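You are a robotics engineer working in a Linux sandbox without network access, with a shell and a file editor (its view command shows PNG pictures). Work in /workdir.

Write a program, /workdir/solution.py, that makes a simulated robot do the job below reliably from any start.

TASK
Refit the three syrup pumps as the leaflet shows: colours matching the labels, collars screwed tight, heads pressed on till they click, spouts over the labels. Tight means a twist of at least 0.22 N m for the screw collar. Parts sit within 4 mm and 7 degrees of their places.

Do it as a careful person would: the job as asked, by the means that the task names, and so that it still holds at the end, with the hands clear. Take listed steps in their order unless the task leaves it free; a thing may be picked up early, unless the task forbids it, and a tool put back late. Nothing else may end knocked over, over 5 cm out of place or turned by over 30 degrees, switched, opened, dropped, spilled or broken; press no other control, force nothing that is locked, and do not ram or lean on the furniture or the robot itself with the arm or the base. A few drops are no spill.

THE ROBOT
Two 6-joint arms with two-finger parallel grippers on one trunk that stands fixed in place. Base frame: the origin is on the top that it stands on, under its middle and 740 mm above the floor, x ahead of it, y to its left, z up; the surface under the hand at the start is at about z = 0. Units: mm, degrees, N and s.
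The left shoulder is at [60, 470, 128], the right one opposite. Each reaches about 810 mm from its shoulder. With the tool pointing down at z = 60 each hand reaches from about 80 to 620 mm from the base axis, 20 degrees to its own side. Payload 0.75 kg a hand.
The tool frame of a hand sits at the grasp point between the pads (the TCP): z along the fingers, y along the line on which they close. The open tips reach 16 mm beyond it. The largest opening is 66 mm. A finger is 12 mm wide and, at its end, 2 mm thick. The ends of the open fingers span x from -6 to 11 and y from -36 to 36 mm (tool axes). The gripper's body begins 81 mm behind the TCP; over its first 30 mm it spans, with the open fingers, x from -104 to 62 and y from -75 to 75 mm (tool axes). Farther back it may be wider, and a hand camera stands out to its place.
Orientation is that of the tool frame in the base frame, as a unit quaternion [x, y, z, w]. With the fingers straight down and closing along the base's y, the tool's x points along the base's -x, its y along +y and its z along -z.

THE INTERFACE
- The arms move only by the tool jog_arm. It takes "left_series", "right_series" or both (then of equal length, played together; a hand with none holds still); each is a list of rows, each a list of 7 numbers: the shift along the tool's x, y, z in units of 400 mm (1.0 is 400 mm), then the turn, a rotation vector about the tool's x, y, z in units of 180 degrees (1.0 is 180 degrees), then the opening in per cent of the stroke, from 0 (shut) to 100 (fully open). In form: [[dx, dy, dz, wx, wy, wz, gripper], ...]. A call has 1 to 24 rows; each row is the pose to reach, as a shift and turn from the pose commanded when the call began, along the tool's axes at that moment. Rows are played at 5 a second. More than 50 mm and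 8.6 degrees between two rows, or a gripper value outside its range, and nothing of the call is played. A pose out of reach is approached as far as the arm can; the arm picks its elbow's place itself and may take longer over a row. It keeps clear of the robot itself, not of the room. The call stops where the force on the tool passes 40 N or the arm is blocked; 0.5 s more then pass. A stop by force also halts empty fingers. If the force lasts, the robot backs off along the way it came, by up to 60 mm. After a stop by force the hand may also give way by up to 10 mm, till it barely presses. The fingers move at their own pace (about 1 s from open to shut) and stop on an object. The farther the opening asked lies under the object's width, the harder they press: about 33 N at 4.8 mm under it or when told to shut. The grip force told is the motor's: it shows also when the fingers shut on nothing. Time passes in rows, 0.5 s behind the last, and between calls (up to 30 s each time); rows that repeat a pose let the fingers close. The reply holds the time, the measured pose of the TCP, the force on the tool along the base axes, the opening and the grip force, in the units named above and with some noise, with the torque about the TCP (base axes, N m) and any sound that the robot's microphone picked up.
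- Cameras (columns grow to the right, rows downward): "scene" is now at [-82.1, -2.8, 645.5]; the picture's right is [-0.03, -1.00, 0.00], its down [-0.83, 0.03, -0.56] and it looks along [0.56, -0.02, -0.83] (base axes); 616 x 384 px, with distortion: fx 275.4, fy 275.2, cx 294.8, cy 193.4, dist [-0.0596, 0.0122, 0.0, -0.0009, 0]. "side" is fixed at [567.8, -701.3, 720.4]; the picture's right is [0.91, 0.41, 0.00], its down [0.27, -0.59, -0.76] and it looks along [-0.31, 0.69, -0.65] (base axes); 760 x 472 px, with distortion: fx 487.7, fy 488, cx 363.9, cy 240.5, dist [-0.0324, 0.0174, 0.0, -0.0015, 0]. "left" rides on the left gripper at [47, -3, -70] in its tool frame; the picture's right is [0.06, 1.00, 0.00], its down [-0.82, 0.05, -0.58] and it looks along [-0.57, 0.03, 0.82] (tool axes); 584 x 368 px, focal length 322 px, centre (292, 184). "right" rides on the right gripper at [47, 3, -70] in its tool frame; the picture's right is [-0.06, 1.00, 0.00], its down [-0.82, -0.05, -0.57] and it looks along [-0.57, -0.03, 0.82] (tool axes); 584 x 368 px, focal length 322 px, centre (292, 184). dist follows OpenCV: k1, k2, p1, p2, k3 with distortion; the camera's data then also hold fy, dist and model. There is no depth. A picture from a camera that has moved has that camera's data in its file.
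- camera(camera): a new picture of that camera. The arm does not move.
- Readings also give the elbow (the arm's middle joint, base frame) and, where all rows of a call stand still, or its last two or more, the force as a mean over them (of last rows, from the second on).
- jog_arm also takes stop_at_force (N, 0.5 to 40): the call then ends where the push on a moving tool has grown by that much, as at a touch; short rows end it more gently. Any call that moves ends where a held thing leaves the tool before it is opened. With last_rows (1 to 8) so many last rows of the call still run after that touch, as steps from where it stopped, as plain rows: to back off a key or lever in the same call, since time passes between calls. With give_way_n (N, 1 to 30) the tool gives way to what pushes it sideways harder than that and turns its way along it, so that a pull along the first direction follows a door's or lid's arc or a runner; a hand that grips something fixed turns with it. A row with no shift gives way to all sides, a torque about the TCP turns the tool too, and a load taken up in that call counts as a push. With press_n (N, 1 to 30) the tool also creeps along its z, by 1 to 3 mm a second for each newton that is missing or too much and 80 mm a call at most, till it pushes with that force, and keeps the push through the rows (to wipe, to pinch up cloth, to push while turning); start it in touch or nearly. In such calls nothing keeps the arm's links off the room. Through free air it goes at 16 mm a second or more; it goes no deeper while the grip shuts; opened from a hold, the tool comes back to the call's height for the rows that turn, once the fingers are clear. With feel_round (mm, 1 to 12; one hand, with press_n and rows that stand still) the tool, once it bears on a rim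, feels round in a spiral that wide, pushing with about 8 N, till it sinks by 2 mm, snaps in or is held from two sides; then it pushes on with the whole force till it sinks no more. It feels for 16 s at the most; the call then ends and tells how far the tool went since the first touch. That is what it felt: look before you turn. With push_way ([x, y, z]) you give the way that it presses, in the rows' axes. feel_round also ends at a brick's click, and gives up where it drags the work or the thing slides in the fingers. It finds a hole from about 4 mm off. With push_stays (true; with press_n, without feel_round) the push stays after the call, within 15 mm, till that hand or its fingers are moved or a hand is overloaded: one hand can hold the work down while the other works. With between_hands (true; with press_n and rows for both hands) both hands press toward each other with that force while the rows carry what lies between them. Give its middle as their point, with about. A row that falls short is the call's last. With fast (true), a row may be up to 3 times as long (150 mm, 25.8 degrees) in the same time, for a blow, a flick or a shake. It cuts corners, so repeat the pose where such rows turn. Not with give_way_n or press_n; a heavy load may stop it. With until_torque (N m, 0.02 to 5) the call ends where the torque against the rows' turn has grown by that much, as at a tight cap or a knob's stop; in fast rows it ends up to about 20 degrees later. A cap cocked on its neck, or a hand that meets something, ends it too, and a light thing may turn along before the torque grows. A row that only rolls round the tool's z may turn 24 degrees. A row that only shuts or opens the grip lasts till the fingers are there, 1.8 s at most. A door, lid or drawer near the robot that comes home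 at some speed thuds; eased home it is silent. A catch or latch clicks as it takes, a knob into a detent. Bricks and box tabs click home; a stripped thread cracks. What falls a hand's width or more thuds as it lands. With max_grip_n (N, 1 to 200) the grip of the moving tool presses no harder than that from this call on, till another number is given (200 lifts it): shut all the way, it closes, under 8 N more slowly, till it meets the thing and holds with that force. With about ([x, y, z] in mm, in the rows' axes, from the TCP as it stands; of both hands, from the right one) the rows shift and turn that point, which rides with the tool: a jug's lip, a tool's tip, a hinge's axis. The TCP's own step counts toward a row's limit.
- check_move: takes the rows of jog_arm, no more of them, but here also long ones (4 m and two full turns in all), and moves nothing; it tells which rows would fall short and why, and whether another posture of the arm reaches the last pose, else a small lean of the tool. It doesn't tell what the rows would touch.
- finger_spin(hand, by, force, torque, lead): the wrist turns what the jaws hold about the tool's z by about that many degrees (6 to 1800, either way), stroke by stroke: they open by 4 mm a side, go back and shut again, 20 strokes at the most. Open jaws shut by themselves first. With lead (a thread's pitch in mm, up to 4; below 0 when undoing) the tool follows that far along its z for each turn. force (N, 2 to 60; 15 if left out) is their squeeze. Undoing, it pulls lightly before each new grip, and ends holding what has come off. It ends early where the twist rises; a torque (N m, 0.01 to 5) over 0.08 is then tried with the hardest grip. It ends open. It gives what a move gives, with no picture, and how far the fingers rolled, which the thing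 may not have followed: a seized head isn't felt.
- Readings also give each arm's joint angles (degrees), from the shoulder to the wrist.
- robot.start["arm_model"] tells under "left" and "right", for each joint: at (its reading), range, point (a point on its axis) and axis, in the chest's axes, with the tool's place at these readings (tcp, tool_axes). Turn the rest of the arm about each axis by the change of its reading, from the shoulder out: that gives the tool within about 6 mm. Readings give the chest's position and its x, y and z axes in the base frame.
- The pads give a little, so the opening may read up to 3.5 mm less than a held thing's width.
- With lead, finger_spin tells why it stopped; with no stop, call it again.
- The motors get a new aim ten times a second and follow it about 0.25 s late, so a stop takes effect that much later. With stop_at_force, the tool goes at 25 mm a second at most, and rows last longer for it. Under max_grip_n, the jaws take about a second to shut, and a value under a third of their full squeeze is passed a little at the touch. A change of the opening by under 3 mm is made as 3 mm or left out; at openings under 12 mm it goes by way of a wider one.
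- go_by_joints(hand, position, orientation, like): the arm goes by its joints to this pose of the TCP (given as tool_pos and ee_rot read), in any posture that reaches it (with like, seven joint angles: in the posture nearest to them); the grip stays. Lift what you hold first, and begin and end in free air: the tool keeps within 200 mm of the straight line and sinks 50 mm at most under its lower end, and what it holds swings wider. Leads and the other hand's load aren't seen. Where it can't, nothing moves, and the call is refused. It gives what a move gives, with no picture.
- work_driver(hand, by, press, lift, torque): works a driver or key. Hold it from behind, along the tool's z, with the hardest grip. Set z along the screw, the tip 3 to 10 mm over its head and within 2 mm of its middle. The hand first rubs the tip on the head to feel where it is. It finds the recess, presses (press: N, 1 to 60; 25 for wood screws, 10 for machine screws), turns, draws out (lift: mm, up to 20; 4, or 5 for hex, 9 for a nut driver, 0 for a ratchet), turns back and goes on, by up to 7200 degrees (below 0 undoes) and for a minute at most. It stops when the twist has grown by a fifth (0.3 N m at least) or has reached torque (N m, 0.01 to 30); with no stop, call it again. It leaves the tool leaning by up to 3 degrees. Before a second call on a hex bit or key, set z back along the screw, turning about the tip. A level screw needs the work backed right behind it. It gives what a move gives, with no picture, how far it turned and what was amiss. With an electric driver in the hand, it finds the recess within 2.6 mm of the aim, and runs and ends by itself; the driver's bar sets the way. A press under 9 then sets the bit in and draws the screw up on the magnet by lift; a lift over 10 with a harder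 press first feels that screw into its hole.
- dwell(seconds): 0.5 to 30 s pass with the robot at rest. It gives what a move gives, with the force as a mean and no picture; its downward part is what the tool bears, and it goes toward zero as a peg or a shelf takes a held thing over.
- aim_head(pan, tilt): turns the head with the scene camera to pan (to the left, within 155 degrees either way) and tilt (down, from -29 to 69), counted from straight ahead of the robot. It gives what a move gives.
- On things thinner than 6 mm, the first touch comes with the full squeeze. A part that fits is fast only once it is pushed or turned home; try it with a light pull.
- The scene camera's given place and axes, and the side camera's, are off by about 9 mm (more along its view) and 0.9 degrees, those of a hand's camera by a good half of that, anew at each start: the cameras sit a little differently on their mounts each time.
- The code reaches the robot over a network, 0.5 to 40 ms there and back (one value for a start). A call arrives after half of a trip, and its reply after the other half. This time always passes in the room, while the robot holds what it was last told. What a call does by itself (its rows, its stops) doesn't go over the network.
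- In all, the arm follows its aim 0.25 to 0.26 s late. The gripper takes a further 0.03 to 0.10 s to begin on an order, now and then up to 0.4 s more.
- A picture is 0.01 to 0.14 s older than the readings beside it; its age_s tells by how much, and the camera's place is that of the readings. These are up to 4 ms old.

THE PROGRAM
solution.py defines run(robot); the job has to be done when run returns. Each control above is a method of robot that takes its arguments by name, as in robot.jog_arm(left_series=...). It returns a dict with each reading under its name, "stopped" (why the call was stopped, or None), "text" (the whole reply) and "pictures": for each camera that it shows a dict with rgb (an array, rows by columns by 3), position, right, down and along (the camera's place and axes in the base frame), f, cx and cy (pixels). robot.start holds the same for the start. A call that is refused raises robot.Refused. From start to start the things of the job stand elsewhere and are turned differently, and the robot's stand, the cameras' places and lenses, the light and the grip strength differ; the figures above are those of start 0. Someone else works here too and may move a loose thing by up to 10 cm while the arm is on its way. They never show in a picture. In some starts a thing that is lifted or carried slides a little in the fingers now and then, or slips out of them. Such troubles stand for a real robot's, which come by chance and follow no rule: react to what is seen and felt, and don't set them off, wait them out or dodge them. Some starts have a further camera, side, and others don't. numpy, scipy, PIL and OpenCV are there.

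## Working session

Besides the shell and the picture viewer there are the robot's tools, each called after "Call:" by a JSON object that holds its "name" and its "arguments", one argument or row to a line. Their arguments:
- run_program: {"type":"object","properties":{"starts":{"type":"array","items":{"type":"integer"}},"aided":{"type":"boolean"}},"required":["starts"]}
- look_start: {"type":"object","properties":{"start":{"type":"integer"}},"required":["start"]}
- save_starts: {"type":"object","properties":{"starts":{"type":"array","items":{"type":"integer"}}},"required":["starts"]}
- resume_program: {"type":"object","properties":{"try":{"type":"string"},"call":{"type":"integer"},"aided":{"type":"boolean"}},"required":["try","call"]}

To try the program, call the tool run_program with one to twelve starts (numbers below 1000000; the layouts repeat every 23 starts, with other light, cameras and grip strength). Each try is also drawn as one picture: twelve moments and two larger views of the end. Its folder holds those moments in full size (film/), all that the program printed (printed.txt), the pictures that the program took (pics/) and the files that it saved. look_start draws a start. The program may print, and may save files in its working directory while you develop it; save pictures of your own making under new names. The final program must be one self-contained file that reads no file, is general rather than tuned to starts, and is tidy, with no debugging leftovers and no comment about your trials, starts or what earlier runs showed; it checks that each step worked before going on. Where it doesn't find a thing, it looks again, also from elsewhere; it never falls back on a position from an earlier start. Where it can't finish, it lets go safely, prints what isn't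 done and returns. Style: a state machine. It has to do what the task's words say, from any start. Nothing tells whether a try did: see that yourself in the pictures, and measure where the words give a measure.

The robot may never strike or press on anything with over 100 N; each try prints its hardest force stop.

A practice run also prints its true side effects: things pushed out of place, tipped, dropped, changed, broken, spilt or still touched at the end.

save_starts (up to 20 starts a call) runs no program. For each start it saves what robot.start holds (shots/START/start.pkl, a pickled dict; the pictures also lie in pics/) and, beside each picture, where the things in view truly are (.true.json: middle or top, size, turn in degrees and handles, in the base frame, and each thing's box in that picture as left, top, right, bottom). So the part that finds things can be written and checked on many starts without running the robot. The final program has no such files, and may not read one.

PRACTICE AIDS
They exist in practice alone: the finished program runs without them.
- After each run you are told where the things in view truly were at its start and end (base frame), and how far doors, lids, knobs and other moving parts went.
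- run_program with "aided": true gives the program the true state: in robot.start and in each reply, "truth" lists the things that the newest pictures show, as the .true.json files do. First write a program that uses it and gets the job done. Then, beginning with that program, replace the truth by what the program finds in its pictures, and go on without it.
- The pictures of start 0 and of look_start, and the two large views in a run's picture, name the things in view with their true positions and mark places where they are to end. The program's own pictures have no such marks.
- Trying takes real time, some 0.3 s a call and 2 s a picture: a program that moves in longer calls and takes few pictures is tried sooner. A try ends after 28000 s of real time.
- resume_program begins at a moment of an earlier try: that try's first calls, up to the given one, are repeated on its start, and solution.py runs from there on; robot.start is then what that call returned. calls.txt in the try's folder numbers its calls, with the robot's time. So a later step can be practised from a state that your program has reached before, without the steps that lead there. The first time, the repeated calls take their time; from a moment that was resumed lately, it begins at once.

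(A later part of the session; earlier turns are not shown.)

Call:
{"name": "run_program", "arguments": {
  "starts": [18,19,21,23,24,25,26,27,28,29,36,39],
  "aided": true
}}

```text
start 18: the program ran to its end; ended at 808 s after 485 calls; force stops 0; side effects: none; picture: runs/023_start18/film.png
truly, at the start (base frame, mm): pump barrel middle [467.0, 272.0, 66.0], turned -95.0 degrees; pump spring middle [329.0, 316.0, 33.0], turned -116.0 degrees; orange plunger middle [248.0, 289.0, 31.0], turned -116.0 degrees; pump barrel middle [462.0, 212.0, 66.0], turned -95.0 degrees; pump spring middle [302.0, 262.0, 33.0], turned -116.0 degrees; green plunger middle [222.0, 235.0, 31.0], turned -116.0 degrees; pump barrel middle [456.0, 153.0, 66.0], turned -95.0 degrees; pump spring middle [275.0, 208.0, 33.0], turned -116.0 degrees; pink plunger middle [275.0, 342.0, 31.0], turned -116.0 degrees; screw collar middle [121.0, -201.0, 18.0], turned 79.0 degrees; orange pump head middle [334.0, -398.0, 12.0], turned -107.0 degrees; screw collar middle [118.0, -314.0, 18.0], turned 111.0 degrees; green pump head middle [400.0, -102.0, 12.0], turned -85.0 degrees; screw collar middle [218.0, -384.0, 18.0], turned 115.0 degrees; pink pump head middle [309.0, -297.0, 12.0], turned -44.0 degrees; syrup station middle [235.0, 0.0, 59.0], turned -90.0 degrees
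truly, at the end (base frame, mm): pump barrel middle [235.0, 90.0, 84.0], turned -83.0 degrees; pump spring middle [235.0, 0.0, 108.0], turned -137.0 degrees; orange plunger middle [235.0, 90.0, 154.0], turned -141.0 degrees; pump barrel middle [235.0, -1.0, 84.0], turned -132.0 degrees; pump spring middle [234.0, 91.0, 108.0], turned -144.0 degrees; green plunger middle [235.0, -1.0, 154.0], turned -131.0 degrees; pump barrel middle [235.0, -90.0, 84.0], turned -142.0 degrees; pump spring middle [234.0, -91.0, 108.0], turned -141.0 degrees; pink plunger middle [235.0, -90.0, 154.0], turned -152.0 degrees; screw collar middle [235.0, 90.0, 124.0], turned 69.0 degrees; orange pump head middle [217.0, 90.0, 180.0], turned -90.0 degrees; screw collar middle [235.0, -90.0, 124.0], turned -18.0 degrees; green pump head middle [217.0, -1.0, 181.0], turned -90.0 degrees; screw collar middle [235.0, 0.0, 124.0], turned 116.0 degrees; pink pump head middle [217.0, -90.0, 180.0], turned -91.0 degrees; peg board middle [273.0, 276.0, 13.0], turned -116.0 degrees
All three pumps are refitted.
calls 485 real 780 cpu 51

start 19: the program ran to its end; ended at 833 s after 507 calls; force stops 0; side effects: none; picture: runs/023_start19/film.png
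truly, at the start (base frame, mm): pump barrel middle [449.0, 297.0, 66.0], turned -126.0 degrees; pump spring middle [246.0, 358.0, 33.0], turned -82.0 degrees; orange plunger middle [194.0, 290.0, 31.0], turned -82.0 degrees; pump barrel middle [414.0, 249.0, 66.0], turned -126.0 degrees; pump spring middle [254.0, 298.0, 33.0], turned -82.0 degrees; green plunger middle [202.0, 231.0, 31.0], turned -82.0 degrees; pump barrel middle [378.0, 201.0, 66.0], turned -126.0 degrees; pump spring middle [262.0, 239.0, 33.0], turned -82.0 degrees; pink plunger middle [186.0, 350.0, 31.0], turned -82.0 degrees; screw collar middle [223.0, -216.0, 18.0], turned 105.0 degrees; orange pump head middle [425.0, -274.0, 12.0], turned -142.0 degrees; screw collar middle [117.0, -230.0, 18.0], turned 69.0 degrees; green pump head middle [413.0, -174.0, 12.0], turned -74.0 degrees; screw collar middle [115.0, -312.0, 18.0], turned 52.0 degrees; pink pump head middle [307.0, -325.0, 12.0], turned -37.0 degrees; drying stand middle [414.0, 249.0, 50.0], turned -126.0 degrees
truly, at the end (base frame, mm): pump barrel middle [234.0, 91.0, 84.0], turned -179.0 degrees; pump spring middle [233.0, 90.0, 108.0], turned -117.0 degrees; orange plunger middle [234.0, 91.0, 154.0], turned -90.0 degrees; pump barrel middle [234.0, -90.0, 84.0], turned -171.0 degrees; pump spring middle [235.0, 1.0, 108.0], turned -110.0 degrees; green plunger middle [234.0, 0.0, 154.0], turned -102.0 degrees; pump barrel middle [234.0, 1.0, 84.0], turned -164.0 degrees; pump spring middle [235.0, -89.0, 108.0], turned -104.0 degrees; pink plunger middle [234.0, -90.0, 154.0], turned 131.0 degrees; screw collar middle [234.0, 91.0, 124.0], turned 59.0 degrees; orange pump head middle [216.0, 91.0, 180.0], turned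 -90.0 degrees; screw collar middle [235.0, 1.0, 124.0], turned -46.0 degrees; green pump head middle [216.0, 0.0, 180.0], turned -90.0 degrees; screw collar middle [235.0, -89.0, 124.0], turned -74.0 degrees; pink pump head middle [216.0, -89.0, 180.0], turned -91.0 degrees; peg board middle [223.0, 297.0, 13.0], turned -82.0 degrees
All three pumps are refitted.
calls 507 real 826 cpu 53

start 21: the program ran to its end; ended at 905 s after 542 calls; force stops 0; side effects: none; picture: runs/023_start21/film.png
truly, at the start (base frame, mm): pump barrel middle [426.0, 417.0, 66.0], turned -97.0 degrees; pump spring middle [211.0, 384.0, 33.0], turned -63.0 degrees; orange plunger middle [185.0, 304.0, 31.0], turned -63.0 degrees; pump barrel middle [419.0, 357.0, 66.0], turned -97.0 degrees; pump spring middle [238.0, 331.0, 33.0], turned -63.0 degrees; green plunger middle [212.0, 250.0, 31.0], turned -63.0 degrees; pump barrel middle [412.0, 298.0, 66.0], turned -97.0 degrees; pump spring middle [265.0, 277.0, 33.0], turned -63.0 degrees; pink plunger middle [158.0, 357.0, 31.0], turned -63.0 degrees; screw collar middle [175.0, -175.0, 18.0], turned 120.0 degrees; orange pump head middle [312.0, -337.0, 12.0], turned -110.0 degrees; screw collar middle [91.0, -212.0, 18.0], turned 119.0 degrees; green pump head middle [351.0, -60.0, 12.0], turned -96.0 degrees; screw collar middle [153.0, -367.0, 18.0], turned 91.0 degrees; pink pump head middle [315.0, -227.0, 12.0], turned -37.0 degrees; drying stand middle [419.0, 357.0, 50.0], turned -97.0 degrees
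truly, at the end (base frame, mm): pump barrel middle [235.0, 139.0, 84.0], turned -150.0 degrees; pump spring middle [235.0, -38.0, 108.0], turned 12.0 degrees; orange plunger middle [235.0, 139.0, 154.0], turned 10.0 degrees; pump barrel middle [235.0, 49.0, 84.0], turned -152.0 degrees; pump spring middle [236.0, 49.0, 108.0], turned -103.0 degrees; green plunger middle [235.0, 50.0, 154.0], turned -86.0 degrees; pump barrel middle [235.0, -39.0, 84.0], turned -60.0 degrees; pump spring middle [234.0, 139.0, 108.0], turned -84.0 degrees; pink plunger middle [235.0, -39.0, 154.0], turned 106.0 degrees; screw collar middle [235.0, 50.0, 124.0], turned 107.0 degrees; orange pump head middle [217.0, 139.0, 180.0], turned -90.0 degrees; screw collar middle [235.0, 140.0, 124.0], turned 116.0 degrees; green pump head middle [217.0, 50.0, 180.0], turned -90.0 degrees; screw collar middle [235.0, -40.0, 124.0], turned -74.0 degrees; pink pump head middle [217.0, -39.0, 180.0], turned -90.0 degrees; drying stand middle [415.0, 360.0, 50.0], turned -98.0 degrees
approach: the green head needs another grasp
All three pumps are refitted.
calls 542 real 918 cpu 56

start 23: the program ran to its end; ended at 1418 s after 652 calls; force stops 0; side effects: none; picture: runs/023_start23/film.png
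truly, at the start (base frame, mm): pump barrel middle [393.0, 357.0, 66.0], turned -59.0 degrees; pump spring middle [133.0, 227.0, 33.0], turned -97.0 degrees; orange plunger middle [66.0, 175.0, 31.0], turned -97.0 degrees; pump barrel middle [423.0, 305.0, 66.0], turned -59.0 degrees; pump spring middle [126.0, 168.0, 33.0], turned -97.0 degrees; green plunger middle [59.0, 115.0, 31.0], turned -97.0 degrees; pump barrel middle [454.0, 253.0, 66.0], turned -59.0 degrees; pump spring middle [119.0, 108.0, 33.0], turned -97.0 degrees; pink plunger middle [73.0, 234.0, 31.0], turned -97.0 degrees; screw collar middle [218.0, -183.0, 18.0], turned 90.0 degrees; orange pump head middle [386.0, -273.0, 12.0], turned -115.0 degrees; screw collar middle [187.0, -302.0, 18.0], turned 107.0 degrees; green pump head middle [351.0, -123.0, 12.0], turned -85.0 degrees; screw collar middle [199.0, -422.0, 18.0], turned 125.0 degrees; pink pump head middle [287.0, -328.0, 12.0], turned -61.0 degrees; syrup station middle [235.0, 0.0, 59.0], turned -90.0 degrees
truly, at the end (base frame, mm): pump barrel middle [234.0, 90.0, 84.0], turned -99.0 degrees; pump spring middle [234.0, 90.0, 108.0], turned -86.0 degrees; orange plunger middle [66.0, 175.0, 31.0], turned -97.0 degrees; pump barrel middle [236.0, -1.0, 84.0], turned -95.0 degrees; pump spring middle [103.0, -29.0, 7.0], turned -86.0 degrees; green plunger middle [59.0, 116.0, 31.0], turned -97.0 degrees; pump barrel middle [234.0, -90.0, 84.0], turned -90.0 degrees; pump spring middle [235.0, 0.0, 108.0], turned -73.0 degrees; pink plunger middle [73.0, 235.0, 31.0], turned -97.0 degrees; screw collar middle [218.0, -183.0, 18.0], turned 90.0 degrees; orange pump head middle [386.0, -273.0, 12.0], turned -115.0 degrees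; screw collar middle [187.0, -302.0, 18.0], turned 107.0 degrees; green pump head middle [351.0, -123.0, 12.0], turned -85.0 degrees; screw collar middle [199.0, -422.0, 18.0], turned 125.0 degrees; pink pump head middle [287.0, -328.0, 12.0], turned -61.0 degrees; drying stand middle [423.0, 305.0, 50.0], turned -60.0 degrees
insert: the left arm can't reach along a line
insert: the spring doesn't go in
check: the spring isn't on the green pump
approach: the spring isn't where it was
approach: the spring isn't where it was
approach: the spring has moved
approach: the spring has moved
approach: the spring isn't where it was
search: no spring is to be seen
Not done: spring (pink pump), orange plunger (orange pump), green plunger (green pump), pink plunger (pink pump), collar (orange pump), collar (green pump), collar (pink pump), orange head (orange pump), green head (green pump), pink head (pink pump)
calls 652 real 1257 cpu 341

start 24: the program ran to its end; ended at 1656 s after 700 calls; force stops 0; side effects: none; picture: runs/023_start24/film.png
truly, at the start (base frame, mm): pump barrel middle [408.0, 223.0, 66.0], turned -71.0 degrees; pump spring middle [289.0, 372.0, 33.0], turned -91.0 degrees; orange plunger middle [228.0, 313.0, 31.0], turned -91.0 degrees; pump barrel middle [428.0, 166.0, 66.0], turned -71.0 degrees; pump spring middle [288.0, 312.0, 33.0], turned -91.0 degrees; green plunger middle [227.0, 253.0, 31.0], turned -91.0 degrees; pump barrel middle [447.0, 109.0, 66.0], turned -71.0 degrees; pump spring middle [287.0, 252.0, 33.0], turned -91.0 degrees; pink plunger middle [229.0, 373.0, 31.0], turned -91.0 degrees; screw collar middle [199.0, -225.0, 18.0], turned 81.0 degrees; orange pump head middle [417.0, -317.0,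 12.0], turned -91.0 degrees; screw collar middle [80.0, -196.0, 18.0], turned 122.0 degrees; green pump head middle [356.0, -83.0, 12.0], turned -72.0 degrees; screw collar middle [90.0, -320.0, 18.0], turned 103.0 degrees; pink pump head middle [336.0, -252.0, 12.0], turned -44.0 degrees; drying stand middle [428.0, 166.0, 50.0], turned -71.0 degrees
truly, at the end (base frame, mm): pump barrel middle [235.0, 90.0, 84.0], turned -102.0 degrees; pump spring middle [234.0, 91.0, 108.0], turned -133.0 degrees; orange plunger middle [226.0, 314.0, 31.0], turned -90.0 degrees; pump barrel middle [235.0, -1.0, 84.0], turned -120.0 degrees; pump spring middle [208.0, 148.0, 20.0], turned -50.0 degrees; green plunger middle [226.0, 254.0, 31.0], turned -90.0 degrees; pump barrel middle [235.0, -90.0, 84.0], turned -110.0 degrees; pump spring middle [235.0, -1.0, 108.0], turned -101.0 degrees; pink plunger middle [226.0, 374.0, 31.0], turned -90.0 degrees; screw collar middle [199.0, -225.0, 18.0], turned 81.0 degrees; orange pump head middle [417.0, -317.0, 12.0], turned -91.0 degrees; screw collar middle [80.0, -196.0, 18.0], turned 122.0 degrees; green pump head middle [356.0, -83.0, 12.0], turned -72.0 degrees; screw collar middle [90.0, -320.0, 18.0], turned 103.0 degrees; pink pump head middle [336.0, -252.0, 12.0], turned -44.0 degrees; peg board middle [256.0, 314.0, 13.0], turned -90.0 degrees
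insert: the spring doesn't go in
check: the spring isn't on the orange pump
approach: the spring isn't where it was
choose: no grasp for the spring
choose: no grasp for the spring
look_at: the right arm didn't get there: out of reach
search: no spring is to be seen
choose: no grasp for the spring
Not done: spring (pink pump), orange plunger (orange pump), green plunger (green pump), pink plunger (pink pump), collar (orange pump), collar (green pump), collar (pink pump), orange head (orange pump), green head (green pump), pink head (pink pump)
calls 700 real 1397 cpu 429

start 25: the program ran to its end; ended at 1727 s after 728 calls; force stops 0; side effects: barrel stand tipped; picture: runs/023_start25/film.png
truly, at the start (base frame, mm): pump barrel middle [363.0, 240.0, 66.0], turned -59.0 degrees; pump spring middle [234.0, 360.0, 33.0], turned -82.0 degrees; orange plunger middle [183.0, 292.0, 31.0], turned -82.0 degrees; pump barrel middle [394.0, 189.0, 66.0], turned -59.0 degrees; pump spring middle [243.0, 301.0, 33.0], turned -82.0 degrees; green plunger middle [192.0, 233.0, 31.0], turned -82.0 degrees; pump barrel middle [425.0, 137.0, 66.0], turned -59.0 degrees; pump spring middle [251.0, 241.0, 33.0], turned -82.0 degrees; pink plunger middle [175.0, 352.0, 31.0], turned -82.0 degrees; screw collar middle [128.0, -205.0, 18.0], turned 78.0 degrees; orange pump head middle [355.0, -367.0, 12.0], turned -94.0 degrees; screw collar middle [206.0, -203.0, 18.0], turned 89.0 degrees; green pump head middle [301.0, -221.0, 12.0], turned -52.0 degrees; screw collar middle [100.0, -339.0, 18.0], turned 125.0 degrees; pink pump head middle [396.0, -253.0, 12.0], turned -98.0 degrees; syrup station middle [235.0, 0.0, 59.0], turned -90.0 degrees
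truly, at the end (base frame, mm): pump barrel middle [235.0, 91.0, 84.0], turned -88.0 degrees; orange plunger middle [182.0, 294.0, 31.0], turned -81.0 degrees; pump barrel middle [235.0, 0.0, 84.0], turned -88.0 degrees; pump spring middle [235.0, 0.0, 108.0], turned -102.0 degrees; green plunger middle [191.0, 234.0, 31.0], turned -81.0 degrees; pump barrel middle [239.0, -207.0, 11.0], turned -167.0 degrees; pump spring middle [236.0, 91.0, 108.0], turned -94.0 degrees; pink plunger middle [173.0, 353.0, 31.0], turned -81.0 degrees; screw collar middle [128.0, -205.0, 18.0], turned 78.0 degrees; orange pump head middle [355.0, -367.0, 12.0], turned -94.0 degrees; screw collar middle [205.0, -203.0, 18.0], turned 89.0 degrees; green pump head middle [301.0, -221.0, 12.0], turned -52.0 degrees; screw collar middle [100.0, -339.0, 18.0], turned 125.0 degrees; pink pump head middle [396.0, -253.0, 12.0], turned -98.0 degrees; peg board middle [211.0, 298.0, 13.0], turned -81.0 degrees; syrup vial middle [270.0, -780.0, 35.0], turned -90.0 degrees
carry: the station has been moved
check: the spring isn't on the pink pump
search: no spring is to be seen
look_at: the right arm didn't get there: out of reach
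look_at: the right arm has no free way
search: no spring is to be seen
Not done: spring (pink pump), orange plunger (orange pump), green plunger (green pump), pink plunger (pink pump), collar (orange pump), collar (green pump), collar (pink pump), orange head (orange pump), green head (green pump), pink head (pink pump)
calls 728 real 1424 cpu 410

start 26: the program ran to its end; ended at 1190 s after 598 calls; force stops 0; side effects: none; picture: runs/023_start26/film.png
truly, at the start (base frame, mm): pump barrel middle [445.0, 274.0, 66.0], turned -93.0 degrees; pump spring middle [295.0, 334.0, 33.0], turned -97.0 degrees; orange plunger middle [228.0, 282.0, 31.0], turned -97.0 degrees; pump barrel middle [442.0, 214.0, 66.0], turned -93.0 degrees; pump spring middle [287.0, 275.0, 33.0], turned -97.0 degrees; green plunger middle [220.0, 223.0, 31.0], turned -97.0 degrees; pump barrel middle [439.0, 154.0, 66.0], turned -93.0 degrees; pump spring middle [279.0, 215.0, 33.0], turned -97.0 degrees; pink plunger middle [235.0, 342.0, 31.0], turned -97.0 degrees; screw collar middle [92.0, -93.0, 18.0], turned 113.0 degrees; orange pump head middle [303.0, -400.0, 12.0], turned -121.0 degrees; screw collar middle [213.0, -266.0, 18.0], turned 90.0 degrees; green pump head middle [355.0, -230.0, 12.0], turned -84.0 degrees; screw collar middle [178.0, -359.0, 18.0], turned 80.0 degrees; pink pump head middle [289.0, -286.0, 12.0], turned -79.0 degrees; syrup station middle [235.0, 0.0, 59.0], turned -90.0 degrees
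truly, at the end (base frame, mm): pump barrel middle [235.0, 91.0, 84.0], turned -79.0 degrees; pump spring middle [234.0, 0.0, 108.0], turned -149.0 degrees; orange plunger middle [235.0, 91.0, 154.0], turned -110.0 degrees; pump barrel middle [235.0, 0.0, 84.0], turned -132.0 degrees; pump spring middle [235.0, -90.0, 108.0], turned 132.0 degrees; green plunger middle [235.0, -1.0, 154.0], turned -112.0 degrees; pump barrel middle [235.0, -90.0, 84.0], turned 142.0 degrees; pump spring middle [235.0, 91.0, 108.0], turned -108.0 degrees; pink plunger middle [235.0, -90.0, 154.0], turned 137.0 degrees; screw collar middle [235.0, -90.0, 124.0], turned -108.0 degrees; orange pump head middle [217.0, 91.0, 180.0], turned -90.0 degrees; screw collar middle [235.0, 90.0, 124.0], turned 64.0 degrees; green pump head middle [217.0, 0.0, 180.0], turned -90.0 degrees; screw collar middle [235.0, 0.0, 124.0], turned -44.0 degrees; pink pump head middle [217.0, -90.0, 180.0], turned -90.0 degrees; peg board middle [257.0, 278.0, 13.0], turned -98.0 degrees
approach: the collar isn't where it was
screw: the collar doesn't get tight
All three pumps are refitted.
calls 598 real 1361 cpu 217

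start 27: the program ran to its end; ended at 1462 s after 760 calls; force stops 1, the hardest at 40 N; side effects: none; picture: runs/023_start27/film.png
truly, at the start (base frame, mm): pump barrel middle [341.0, 394.0, 66.0], turned -80.0 degrees; pump spring middle [188.0, 318.0, 33.0], turned -87.0 degrees; orange plunger middle [131.0, 255.0, 31.0], turned -87.0 degrees; pump barrel middle [351.0, 335.0, 66.0], turned -80.0 degrees; pump spring middle [191.0, 258.0, 33.0], turned -87.0 degrees; green plunger middle [134.0, 195.0, 31.0], turned -87.0 degrees; pump barrel middle [362.0, 276.0, 66.0], turned -80.0 degrees; pump spring middle [194.0, 199.0, 33.0], turned -87.0 degrees; pink plunger middle [128.0, 315.0, 31.0], turned -87.0 degrees; screw collar middle [140.0, -133.0, 18.0], turned 120.0 degrees; orange pump head middle [324.0, -402.0, 12.0], turned -84.0 degrees; screw collar middle [103.0, -253.0, 18.0], turned 96.0 degrees; green pump head middle [278.0, -221.0, 12.0], turned -82.0 degrees; screw collar middle [189.0, -245.0, 18.0], turned 116.0 degrees; pink pump head middle [213.0, -327.0, 12.0], turned -36.0 degrees; syrup station middle [235.0, 0.0, 59.0], turned -90.0 degrees
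truly, at the end (base frame, mm): pump barrel middle [235.0, 1.0, 84.0], turned -144.0 degrees; pump spring middle [235.0, -91.0, 108.0], turned -30.0 degrees; orange plunger middle [235.0, 90.0, 154.0], turned -41.0 degrees; pump barrel middle [235.0, 90.0, 84.0], turned -105.0 degrees; pump spring middle [234.0, 90.0, 108.0], turned -104.0 degrees; green plunger middle [235.0, 1.0, 154.0], turned -71.0 degrees; pump barrel middle [235.0, -90.0, 84.0], turned -124.0 degrees; pump spring middle [235.0, 0.0, 108.0], turned -91.0 degrees; pink plunger middle [235.0, -90.0, 154.0], turned 38.0 degrees; screw collar middle [235.0, -89.0, 124.0], turned 135.0 degrees; orange pump head middle [217.0, 90.0, 181.0], turned -90.0 degrees; screw collar middle [235.0, 1.0, 124.0], turned -32.0 degrees; green pump head middle [217.0, 1.0, 181.0], turned -90.0 degrees; screw collar middle [235.0, 91.0, 124.0], turned 155.0 degrees; pink pump head middle [216.0, -90.0, 180.0], turned -90.0 degrees; drying stand middle [347.0, 338.0, 50.0], turned -80.0 degrees
carry: the left hand lost its load
insert: the orange plunger doesn't go in
approach: the collar isn't where it was
insert: the right arm can't reach along a line
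carry: the green head can't be brought to its place in this grasp
insert: the green head has been pushed askew in the fingers
approach: the green head isn't where it was
All three pumps are refitted.
calls 760 real 1541 cpu 306

start 28: the program ran to its end; ended at 972 s after 557 calls; force stops 0; side effects: none; picture: runs/023_start28/film.png
truly, at the start (base frame, mm): pump barrel middle [416.0, 374.0, 66.0], turned -111.0 degrees; pump spring middle [243.0, 349.0, 33.0], turned -100.0 degrees; orange plunger middle [173.0, 300.0, 31.0], turned -100.0 degrees; pump barrel middle [394.0, 318.0, 66.0], turned -111.0 degrees; pump spring middle [232.0, 290.0, 33.0], turned -100.0 degrees; green plunger middle [162.0, 241.0, 31.0], turned -100.0 degrees; pump barrel middle [372.0, 263.0, 66.0], turned -111.0 degrees; pump spring middle [221.0, 231.0, 33.0], turned -100.0 degrees; pink plunger middle [183.0, 359.0, 31.0], turned -100.0 degrees; screw collar middle [116.0, -108.0, 18.0], turned 116.0 degrees; orange pump head middle [254.0, -399.0, 12.0], turned -94.0 degrees; screw collar middle [210.0, -246.0, 18.0], turned 92.0 degrees; green pump head middle [327.0, -204.0, 12.0], turned -95.0 degrees; screw collar middle [82.0, -258.0, 18.0], turned 100.0 degrees; pink pump head middle [243.0, -324.0, 12.0], turned -70.0 degrees; drying stand middle [394.0, 318.0, 50.0], turned -111.0 degrees
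truly, at the end (base frame, mm): pump barrel middle [234.0, 1.0, 84.0], turned -172.0 degrees; pump spring middle [234.0, 1.0, 108.0], turned -149.0 degrees; orange plunger middle [234.0, 91.0, 154.0], turned -20.0 degrees; pump barrel middle [235.0, 91.0, 84.0], turned -161.0 degrees; pump spring middle [234.0, -88.0, 108.0], turned 62.0 degrees; green plunger middle [234.0, 1.0, 154.0], turned -100.0 degrees; pump barrel middle [235.0, -89.0, 84.0], turned 21.0 degrees; pump spring middle [234.0, 91.0, 108.0], turned -102.0 degrees; pink plunger middle [235.0, -89.0, 154.0], turned 149.0 degrees; screw collar middle [235.0, -89.0, 124.0], turned 21.0 degrees; orange pump head middle [217.0, 91.0, 181.0], turned -89.0 degrees; screw collar middle [234.0, 91.0, 124.0], turned 68.0 degrees; green pump head middle [216.0, 1.0, 180.0], turned -90.0 degrees; screw collar middle [235.0, 1.0, 124.0], turned -22.0 degrees; pink pump head middle [217.0, -89.0, 181.0], turned -90.0 degrees; drying stand middle [394.0, 320.0, 50.0], turned -112.0 degrees
All three pumps are refitted.
calls 557 real 1002 cpu 91

start 29: the program ran to its end; ended at 884 s after 523 calls; force stops 0; side effects: none; picture: runs/023_start29/film.png
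truly, at the start (base frame, mm): pump barrel middle [404.0, 369.0, 66.0], turned -76.0 degrees; pump spring middle [212.0, 370.0, 33.0], turned -69.0 degrees; orange plunger middle [178.0, 292.0, 31.0], turned -69.0 degrees; pump barrel middle [419.0, 310.0, 66.0], turned -76.0 degrees; pump spring middle [234.0, 314.0, 33.0], turned -69.0 degrees; green plunger middle [200.0, 237.0, 31.0], turned -69.0 degrees; pump barrel middle [433.0, 252.0, 66.0], turned -76.0 degrees; pump spring middle [256.0, 258.0, 33.0], turned -69.0 degrees; pink plunger middle [156.0, 348.0, 31.0], turned -69.0 degrees; screw collar middle [100.0, -222.0, 18.0], turned 103.0 degrees; orange pump head middle [281.0, -408.0, 12.0], turned -144.0 degrees; screw collar middle [219.0, -211.0, 18.0], turned 75.0 degrees; green pump head middle [323.0, -191.0, 12.0], turned -76.0 degrees; screw collar middle [164.0, -342.0, 18.0], turned 62.0 degrees; pink pump head middle [433.0, -211.0, 12.0], turned -92.0 degrees; syrup station middle [235.0, 0.0, 59.0], turned -90.0 degrees
truly, at the end (base frame, mm): pump barrel middle [235.0, 0.0, 84.0], turned -118.0 degrees; pump spring middle [234.0, -90.0, 108.0], turned 7.0 degrees; orange plunger middle [235.0, 90.0, 154.0], turned 8.0 degrees; pump barrel middle [235.0, 90.0, 84.0], turned -120.0 degrees; pump spring middle [235.0, 0.0, 108.0], turned -92.0 degrees; green plunger middle [235.0, 0.0, 154.0], turned -81.0 degrees; pump barrel middle [234.0, -91.0, 84.0], turned -112.0 degrees; pump spring middle [236.0, 90.0, 108.0], turned -94.0 degrees; pink plunger middle [235.0, -90.0, 154.0], turned 40.0 degrees; screw collar middle [235.0, -90.0, 124.0], turned 12.0 degrees; orange pump head middle [217.0, 91.0, 180.0], turned -91.0 degrees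; screw collar middle [235.0, 90.0, 124.0], turned 66.0 degrees; green pump head middle [217.0, -1.0, 180.0], turned -89.0 degrees; screw collar middle [235.0, 0.0, 124.0], turned -70.0 degrees; pink pump head middle [216.0, -90.0, 180.0], turned -91.0 degrees; drying stand middle [421.0, 308.0, 50.0], turned -77.0 degrees
pick: the stand has come up with the barrel
approach: the collar isn't where it was
All three pumps are refitted.
calls 523 real 868 cpu 57

start 36: the program ran to its end; ended at 1071 s after 601 calls; force stops 0; side effects: none; picture: runs/023_start36/film.png
truly, at the start (base frame, mm): pump barrel middle [429.0, 280.0, 66.0], turned -85.0 degrees; pump spring middle [263.0, 378.0, 33.0], turned -71.0 degrees; orange plunger middle [226.0, 302.0, 31.0], turned -71.0 degrees; pump barrel middle [434.0, 220.0, 66.0], turned -85.0 degrees; pump spring middle [283.0, 322.0, 33.0], turned -71.0 degrees; green plunger middle [246.0, 245.0, 31.0], turned -71.0 degrees; pump barrel middle [440.0, 160.0, 66.0], turned -85.0 degrees; pump spring middle [303.0, 265.0, 33.0], turned -71.0 degrees; pink plunger middle [206.0, 358.0, 31.0], turned -71.0 degrees; screw collar middle [113.0, -93.0, 18.0], turned 93.0 degrees; orange pump head middle [191.0, -405.0, 12.0], turned -129.0 degrees; screw collar middle [97.0, -268.0, 18.0], turned 101.0 degrees; green pump head middle [406.0, -98.0, 12.0], turned -76.0 degrees; screw collar middle [192.0, -318.0, 18.0], turned 105.0 degrees; pink pump head middle [420.0, -169.0, 12.0], turned -98.0 degrees; drying stand middle [434.0, 220.0, 50.0], turned -85.0 degrees
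truly, at the end (base frame, mm): pump barrel middle [234.0, 90.0, 84.0], turned -136.0 degrees; pump spring middle [234.0, -88.0, 108.0], turned -141.0 degrees; orange plunger middle [234.0, 90.0, 154.0], turned -83.0 degrees; pump barrel middle [234.0, 0.0, 84.0], turned -118.0 degrees; pump spring middle [233.0, 89.0, 108.0], turned -99.0 degrees; green plunger middle [235.0, 0.0, 154.0], turned -86.0 degrees; pump barrel middle [235.0, -89.0, 84.0], turned -125.0 degrees; pump spring middle [235.0, 0.0, 108.0], turned -108.0 degrees; pink plunger middle [235.0, -89.0, 154.0], turned -83.0 degrees; screw collar middle [235.0, -90.0, 124.0], turned 102.0 degrees; orange pump head middle [216.0, 90.0, 180.0], turned -90.0 degrees; screw collar middle [235.0, 0.0, 124.0], turned -43.0 degrees; green pump head middle [216.0, 0.0, 180.0], turned -91.0 degrees; screw collar middle [235.0, 90.0, 124.0], turned 76.0 degrees; pink pump head middle [217.0, -89.0, 180.0], turned -91.0 degrees; peg board middle [251.0, 315.0, 13.0], turned -71.0 degrees
carry: the left hand lost its load
All three pumps are refitted.
calls 601 real 1086 cpu 121

start 39: the program ran to its end; ended at 966 s after 557 calls; force stops 1, the hardest at 40 N; side effects: none; picture: runs/023_start39/film.png
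truly, at the start (base frame, mm): pump barrel middle [450.0, 322.0, 66.0], turned -100.0 degrees; pump spring middle [305.0, 345.0, 33.0], turned -116.0 degrees; orange plunger middle [225.0, 318.0, 31.0], turned -116.0 degrees; pump barrel middle [439.0, 263.0, 66.0], turned -100.0 degrees; pump spring middle [279.0, 291.0, 33.0], turned -116.0 degrees; green plunger middle [198.0, 264.0, 31.0], turned -116.0 degrees; pump barrel middle [428.0, 204.0, 66.0], turned -100.0 degrees; pump spring middle [252.0, 238.0, 33.0], turned -116.0 degrees; pink plunger middle [252.0, 372.0, 31.0], turned -116.0 degrees; screw collar middle [107.0, -119.0, 18.0], turned 106.0 degrees; orange pump head middle [327.0, -398.0, 12.0], turned -141.0 degrees; screw collar middle [100.0, -200.0, 18.0], turned 122.0 degrees; green pump head middle [221.0, -226.0, 12.0], turned -89.0 degrees; screw collar middle [69.0, -323.0, 18.0], turned 84.0 degrees; pink pump head middle [319.0, -218.0, 12.0], turned -41.0 degrees; syrup station middle [235.0, 0.0, 59.0], turned -90.0 degrees
truly, at the end (base frame, mm): pump barrel middle [235.0, 89.0, 84.0], turned -148.0 degrees; pump spring middle [235.0, -89.0, 108.0], turned -166.0 degrees; orange plunger middle [236.0, 89.0, 154.0], turned -148.0 degrees; pump barrel middle [235.0, 0.0, 84.0], turned -96.0 degrees; pump spring middle [235.0, -1.0, 108.0], turned -143.0 degrees; green plunger middle [235.0, 0.0, 154.0], turned -132.0 degrees; pump barrel middle [235.0, -89.0, 84.0], turned -151.0 degrees; pump spring middle [235.0, 89.0, 108.0], turned -145.0 degrees; pink plunger middle [235.0, -90.0, 154.0], turned -146.0 degrees; screw collar middle [235.0, -90.0, 124.0], turned 95.0 degrees; orange pump head middle [217.0, 89.0, 180.0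], turned -90.0 degrees; screw collar middle [235.0, 90.0, 124.0], turned 118.0 degrees; green pump head middle [217.0, 0.0, 180.0], turned -90.0 degrees; screw collar middle [235.0, 0.0, 124.0], turned -131.0 degrees; pink pump head middle [217.0, -90.0, 181.0], turned -90.0 degrees; peg board middle [250.0, 304.0, 13.0], turned -117.0 degrees
approach: the left arm didn't get there: stopped in row 2 (left hand): the force on the tool passed its limit at 40 N (the readings are from after the stop); the commanded pose is now the measured one
approach: the collar isn't where it was
All three pumps are refitted.
calls 557 real 1015 cpu 93
```

```bash
cd /workdir && grep -n '!!\|>>' runs/023_start23/notes.txt | cut -c1-170 | head -40; echo; grep -n '!!\|>>' runs/023_start24/notes.txt | cut -c1-170 | head -30; echo;  grep -n '!!\|>>' runs/023_start25/notes.txt | cut -c1-170 | head -30; cat dev/g2.py dev/g3.py
```

```text
146:161 !! insert: the left arm can't reach along a line
185:205 !! insert: the spring doesn't go in
226:251 >> heard: thud
240:265 !! check: the spring isn't on the green pump
294:309 !! approach: the spring isn't where it was
333:346 !! approach: the spring isn't where it was
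369:382 !! approach: the spring has moved
377:389 !! approach: the spring has moved
384:393 !! approach: the spring isn't where it was
658:649 !! search: no spring is to be seen
661:652 !! Not done: spring (pink pump), orange plunger (orange pump), green plunger (green pump), pink plunger (pink pump), collar (orange pump), collar (green pump), co
662:652 !! calls 652 real 1257 cpu 341

156:185 !! insert: the spring doesn't go in
181:210 >> heard: thud
195:220 !! check: the spring isn't on the orange pump
275:280 !! approach: the spring isn't where it was
319:315 !! choose: no grasp for the spring
379:352 !! choose: no grasp for the spring
642:582 >> right hand out of reach, approached as far as the arm can: row 2 (row 2: the arm would meet the robot's body; short by 17.0 mm and 2.0 degrees)
643:582 !! look_at: the right arm didn't get there: out of reach
671:629 !! search: no spring is to be seen
752:696 !! choose: no grasp for the spring
755:700 !! Not done: spring (pink pump), orange plunger (orange pump), green plunger (green pump), pink plunger (pink pump), collar (orange pump), collar (green pump), co
756:700 !! calls 700 real 1397 cpu 429

80:123 !! carry: the station has been moved
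226:249 !! check: the spring isn't on the pink pump
473:510 !! search: no spring is to be seen
687:646 >> right hand out of reach, approached as far as the arm can: row 12 (row 12: the arm would meet the robot's body; short by 4.0 mm and 3.0 degrees)
688:646 !! look_at: the right arm didn't get there: out of reach
722:689 !! look_at: the right arm has no free way
747:725 !! search: no spring is to be seen
750:728 !! Not done: spring (pink pump), orange plunger (orange pump), green plunger (green pump), pink plunger (pink pump), collar (orange pump), collar (green pump), co
751:728 !! calls 728 real 1424 cpu 410
from lib import *
run=sys.argv[1]; L=load_log(run)
for n in range(int(sys.argv[2]),int(sys.argv[3])+1):
    _,name,kw,r=L[n]
    if name=='camera': 
        if len(sys.argv)>4: print(n,'cam',[(t['name'][-6:],t['centre'],t['tilt']) for t in r.get('truth',[]) if sys.argv[4] in t['name']])
        continue
    s='left' if 'left_series' in kw else 'right'
    print(n,s,len(kw.get(s+'_series',[])),'open %.0f'%(kw[s+'_series'][-1][6]*.66),r[s+'_tool_pos'],'gap',r[s+'_finger_gap'],'grip',r[s+'_grip_force'],'F',r[s+'_wrist_force'],(r.get('stopped') or '')[:70],[l for l in r['text'].split('\n') if l.startswith('heard')])
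from lib import *
run=sys.argv[1]; ims=[]
for v in load_views(run,ns=list(map(int,sys.argv[3:]))):
    it=[(v.kind.shape,v.thing)] if v.thing and v.tag=='approach' else [(v.kind.shape,v.tool*v.held)] if v.held else []
    im=draw(v,it,float(sys.argv[2])); cv2.putText(im,str(v.n)+' '+v.tag,(5,20),0,.6,(255,255,0)); ims.append(im)
mont(ims,int(1300/ims[0].shape[1]) or 1,'m1.png')
```

```bash
cd /workdir && W=170 dev/nt 023_start25 0 260 | head -190
```

```text
0 == prepare
33 calibrated left 14 1.00 0.73 [-1.1 -0.1 -0.3 -0.2  0.1  4.3]
64 calibrated right 14 1.00 0.69 [ 1.9 -0.  -0.4 -2.3 -0.2  1.6]
67 anchored [237.1  -0.4   0. ] 0.11 0.88
67 == search
68 see stand 0.82 0.86 [394.8 189.   -0.3] -59.15
68 see board 0.77 0.97 [214.1 297.   -0.6] -81.98
68 see collar 0.57 0.81 [ 208.6 -204.6   -0.4] -0.01
68 see collar 0.54 0.82 [ 130.4 -206.8   -0.2] -0.00
68 spout 0.34
68 see orange head 0.62 0.80 [ 374.4 -368.5   -0.2] 175.52
68 spout 0.54
68 see green head 0.75 0.82 [ 317.7 -210.3   -0.4] -144.86
68 spout 0.52
68 see pink head 0.74 0.87 [ 415.6 -256.4   -0.3] 169.25
70 see stand 0.96 0.98 [394.6 189.7   1.7] -59.10
70 slots [('barrel', 0.63), ('barrel', 0.97), ('barrel', 0.99)]
70 slots []
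70 plan barrel orange [365.8 240.2  12. ] 2.02 left [  0.    0.  100.5] [ 0.  0. -1.] None
72 holder stand 57 0.95 [ 0.6 -1.2 -0.1]
72 sighted 0.62 0.79 [-1.3 -0.2  1.9  0.   0.  -1.8]
74 second 0.76 [ 0.2 -0.1 -0.2  0.   0.   0. ]
75 == pick
76 gripped 21.40 [0.2 1.1 4.5]
78 holder stand 42 0.95 [ 0.2 -0.1  0.5]
81 held 0.58 0.67 [-0.3  0.1  1.3] [-0. -0. -0.]
81 station 116 0.97 [-0.2  0.   0.   0.   0.  -0.2]
81 guide 0.87 95 0.66 [ 0.  -0.1 -0.1]
83 held 0.57 0.67 [-0.   0.1  0.3] [-0.   0.1 -0. ]
83 guide 0.70 85 0.77 [ 0.1 -0.1  0. ]
85 mouth [0.4 0.8 3.6] [ 0.1 -0.1  0. ]
86 in 81 [ 1.1 -0.4 81.4] [ 2.2 -4.   1. ] None
87 in -2 [-0.5  0.   0.7] [ 0.7 -1.1  1.2] STOP
90 station 161 0.95 [ 0.7 -0.2 -0.1  0.   0.   0.2]
90 mouth seen 0.69 19.68
90 sits [ 0.  -1.  -1.6  0.   0.   0. ]
90 plan barrel green [395.6 188.7  12. ] 1.91 left [  0.    0.  100.5] [ 0.1  0.  -1. ] None
92 holder stand 43 0.98 [-0.   0.4  0.6]
92 sighted 0.68 0.59 [-0.3 -0.2  1.7  0.   0.  -1.9]
94 second 0.64 [-0.1  0.3  0.4  0.   0.   0. ]
95 == pick
96 gripped 21.00 [ 0.5 -0.3  4.9]
98 holder stand 25 0.78 [-0.3  3.5  0.3]
101 held 0.55 0.72 [ 0.4  0.4 -0.4] [-0.2  0.3 -0.1]
101 station 101 0.97 [-0.3  0.6  0.9  0.   0.  -0.3]
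101 guide 0.79 123 0.86 [ 0.1 -0.2 -0.2]
103 held 0.59 0.70 [-0.   0.  -0.1] [-0. -0. -0.]
103 guide 0.79 74 0.87 [ 0.  -0.3 -0. ]
104 mouth [-0.  -0.5  4.3] [ 0.  -0.3 -0. ]
105 in 81 [-0.1 -0.  80.7] [ 1.1 -3.9  1.7] None
106 in -2 [-0.3 -0.   2.3] [ 0.3  1.  -0.1] STOP
109 station 112 0.88 [-0.1 -0.2 -0.5  0.   0.   0.3]
109 mouth seen 0.67 24.57
109 sits [0.  0.  1.2 0.  0.  0. ]
109 plan barrel pink [427.4 136.3  12. ] 5.49 left [  0.    0.  100.5] [ 0.4  0.2 -0.9] None
111 holder stand 19 0.59 [ 0.1 -1.  -0.1]
111 sighted 0.53 0.73 [-1.8  4.5  2.   0.   0.   0.1]
113 second 0.67 [-0.2 -0.1  0.1  0.   0.  -0. ]
114 == pick
115 gripped 21.40 [-1.5  1.4  0. ]
117 holder stand 4 0.27 [-1.1  3.6  0. ]
120 held 0.28 0.41 [ 4.5  0.1 -1.2] [-0.2  2.6 -0.2]
120 station 2 0.03 [10.3  0.8 -0.5  0.   0.   0.5]
123 !! carry: the station has been moved
123 == recover
127 held 0.26 0.36 [-7.3  0.6 -5.8] [-0.3 -2.  -0.4]
127 station 62 0.95 [ 0.2  0.5  0.6  0.   0.  -0. ]
127 guide 0.90 114 0.79 [-0.1 -0.4 -0.2]
129 held 0.21 0.32 [-5.3  0.3 -8.3] [-0.2 -0.4 -0. ]
129 guide 0.00 0 0.00 [-3. -3.  0.]
131 mouth [-0.3 -0.5  3.3] [-0.1 -0.4 -0. ]
132 in 81 [ 0.4  1.2 81.7] [ 1.4 -4.5  2.1] None
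133 in -2 [-1.9 -2.3 10.2] [-0.5  0.7 -0.4] STOP
136 station 67 0.80 [ 0.2 -0.3  0.7  0.   0.  -0.2]
136 mouth seen 0.53 43.39
136 sits [-1.  -1.   4.7  0.   0.   0. ]
136 == search
139 see board 0.80 0.95 [214.1 297.   -0.6] -82.02
139 see collar 0.57 0.81 [ 208.6 -204.5   -0.4] -0.02
139 see collar 0.54 0.80 [ 130.4 -206.8   -0.2] -0.00
139 spout 0.34
139 see orange head 0.62 0.81 [ 374.4 -368.5   -0.2] 175.44
139 spout 0.56
139 see green head 0.73 0.79 [ 317.6 -210.    -0.4] -145.14
139 spout 0.53
139 see pink head 0.74 0.89 [ 415.8 -256.4   -0.3] 169.78
141 see board 0.89 0.96 [214.8 295.8  -0.5] -81.97
141 slots []
141 slots [('pink plunger', 0.73), ('spring', 0.76), ('orange plunger', 0.88), ('spring', 0.75), ('spring', 0.51), ('green plunger', 0.92), ('spring', 0.89)]
141 plan spring orange [252.9 239.6  13. ] 0.00 left [ 0.  0. 32.] [ 0.  0. -1.] None
143 holder board 33 1.00 [ 0.  -0.2  0. ]
143 sighted 0.73 0.79 [ 0.1  0.7  0.   0.   0.  -0. ]
145 second 0.76 [0.1 0.1 0.  0.  0.  0. ]
146 == pick
147 gripped 13.90 [-0.7 -1.   4.1]
150 held 0.60 0.58 [ 0.1 -0.1  0. ] [ 0.2  0.8 -0.2]
150 station 112 0.95 [-0.5 -0.4 -1.3  0.   0.  -0.1]
150 guide 0.81 158 0.85 [-0.7 -0.1 -0. ]
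152 held 0.46 0.52 [-0.5 -0.   0.7] [ 0.  -0.2 -0. ]
152 guide 0.49 90 0.55 [-1.1  1.2  0. ]
155 mouth [ 0.  -1.1  3.3] [-1.1  1.2  0. ]
156 in 13 [-0.4 -0.7 14.2] [ 0.3 -0.1  1.4] None
157 in -2 [-0.5 -0.7 -1.3] [1.1 0.  2. ] None
160 station 126 0.95 [ 0.5 -0.1  0.3  0.   0.   0.3]
160 mouth seen 0.78 18.75
160 coils 0.81
160 sits [0. 0. 0. 0. 0. 0.]
160 plan spring green [244.5 301.   13. ] 0.01 left [ 0.  0. 32.] [ 0.  0. -1.] None
162 holder board 37 0.93 [-0.4  1.1 -0.4]
162 sighted 0.86 0.83 [-0.8  0.   0.   0.   0.   0. ]
164 second 0.70 [ 0.3 -0.5  0.   0.   0.   0. ]
165 == pick
166 gripped 13.90 [ 1.5 -0.9  5.7]
169 held 0.55 0.56 [-0.1 -0.1 -0. ] [0.  0.2 0. ]
169 station 82 0.90 [-0.   0.2  0.5  0.   0.  -0.5]
169 guide 0.47 132 0.71 [-0.3 -0.1  0.1]
171 held 0.53 0.56 [ 0.2  0.  -0. ] [-0.   0.3 -0. ]
171 guide 0.52 110 0.68 [-0.1 -0.3  0.3]
172 mouth [ 0.9 -0.   4.2] [-0.1 -0.3  0. ]
173 in 13 [-0.1 -0.4 13.7] [ 2.2 -3.5  0.9] None
174 in -2 [-0.5  0.5 -1.8] [ 1.8 -4.5 -0.1] None
177 station 116 0.97 [ 0.1 -0.1 -0.2  0.   0.   0.5]
177 mouth seen 0.75 17.86
177 coils 0.83
177 sits [0. 0. 0. 0. 0. 0.]
177 plan spring pink [236.2 358.4  13. ] 2.78 left [ 0.  0. 32.] [ 0.3  0.2 -0.9] None
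179 holder board 43 0.93 [-0.9  0.2 -0.7]
179 sighted 0.79 0.65 [-1.7  2.7 -0.1  0.   0.   1.5]
181 second 0.75 [-0.4  0.2 -0.1  0.   0.   4. ]
182 == pick
183 gripped 13.90 [-0.6  0.3  3.7]
186 held 0.66 0.67 [-1.6  0.1  0.5] [ 0.3 -0.3 -0.1]
186 station 74 0.91 [-0.2  1.1  0.5  0.   0.  -0. ]
186 guide 0.46 106 0.58 [0.3 1.3 0. ]
188 held 0.61 0.50 [ 0.  -0.1  0.1] [-0.2 -1.  -0.2]
188 guide 0.32 70 0.49 [-1.  -0.4  0.1]
189 mouth [-0.3 -0.5  4. ] [0.3 1.3 0. ]
190 in 13 [ 0.  -1.  15.2] [-2.4  1.5 10.9] None
191 in -2 [-0.3  1.1 15.1] [-0.8  3.5 -1.7] STOP
193 held 0.58 0.56 [ 1.3 -0.1 -0.3] [0.  2.4 0.2]
193 guide 0.35 68 0.47 [ 0.2 -2.2 -0. ]
194 mouth [ 0.6 -0.1  3.7] [0.3 1.3 0. ]
195 in 13 [-0.7  0.3 15. ] [ 1.1 -4.   1.4] None
196 in -2 [-0.6 -0.4 13.7] [-1.4  1.3  9.4] None
198 held 0.46 0.46 [ 2.3 -0.2 -1.1] [-0.   6.  -1.2]
198 guide 0.33 70 0.48 [-1.3  1.2  0.2]
201 mouth [-0.3 -2.7  4.2] [0.3 1.3 0. ]
202 in 13 [-0.3 -2.2 15.7] [ 0.9 -2.4  2. ] None
203 in -2 [-0.8 -0.1 17.4] [-0.9  3.2 -1. ] STOP
205 held 0.49 0.62 [ 0.   0.1 -0. ] [-0.2  0.4  0.1]
205 guide 0.34 58 0.49 [ 1.  -2.4  0. ]
207 mouth [-0.8  1.3  3.4] [0.3 1.3 0. ]
208 in 13 [-0.   1.5 15. ] [ 1.7 -3.   1.1] None
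209 in -2 [-0.1  3.7 14.3] [ 0.1  3.  -0.6] STOP
211 held 0.43 0.43 [ 0.9  0.1 -0.5] [-0.2  0.6  0.3]
211 guide 0.37 53 0.48 [-0.7 -1.1 -0. ]
213 mouth [0.8 0.8 4.6] [0.3 1.3 0. ]
214 in 13 [ 1.7 -1.1 14.2] [-1.1  0.5  5. ] None
215 in -2 [ 0.9 -2.9 13.7] [-2.1  4.8 12.3] None
217 held 0.48 0.46 [ 1.7 -0.  -1. ] [ 0.   3.  -0.2]
217 guide 0.30 55 0.47 [-1.1  1.6  0.2]
220 mouth [-1.  -1.   6.3] [0.3 1.3 0. ]
221 in 13 [-1.9  0.1 13.7] [0.3 1.8 1.6] None
222 in -2 [-0.8  0.2 11.7] [ 0.   1.8 -1.6] STOP
224 held 0.46 0.35 [ 0.5  0.1 -0.4] [-0.1  1.4 -0.4]
224 guide 0.40 51 0.55 [-0.2 -2.3 -0. ]
227 mouth [ 1.1 -3.8  6.4] [-0.2 -2.3 -0. ]
228 in 13 [ 2.3 -3.9 16.2] [-0.6 -0.2  1.8] None
229 in -2 [ 1.9 -3.1 15.5] [-1.4  1.2  0.1] STOP
231 held 0.50 0.43 [ 3.6  0.1 -2.7] [-0.   7.7  0.1]
231 guide 0.18 36 0.59 [ 1.2 -3.5 -0.1]
234 mouth [-1.1  2.8  3.2] [-0.2 -2.3 -0. ]
235 in 13 [-2.3  1.8 14. ] [ 0.1 -1.1  1.3] None
236 in -2 [-0.2  3.8 -1.8] [ 0.3 -0.4  0.9] None
239 station 44 0.98 [ 0.5 -0.7 -0.7  0.   0.  -0.4]
239 mouth seen 0.10 55.40
239 coils 0.00
243 station 141 0.84 [-0.7 -0.6 -0.5  0.   0.   0.4]
243 mouth seen 0.39 12.49
243 coils 0.34
246 station 161 0.94 [ 0.   0.3 -0.   0.   0.   0.1]
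246 mouth seen 0.41 18.73
246 coils 0.19
249 station 135 0.85 [-0.3 -0.  -0.1  0.   0.  -0. ]
249 mouth seen 0.45 17.68
249 coils 0.26
249 !! check: the spring isn't on the pink pump
249 == recover
251 == search
253 see board 0.81 1.00 [212.6 298.5  -0.6] -81.42
```

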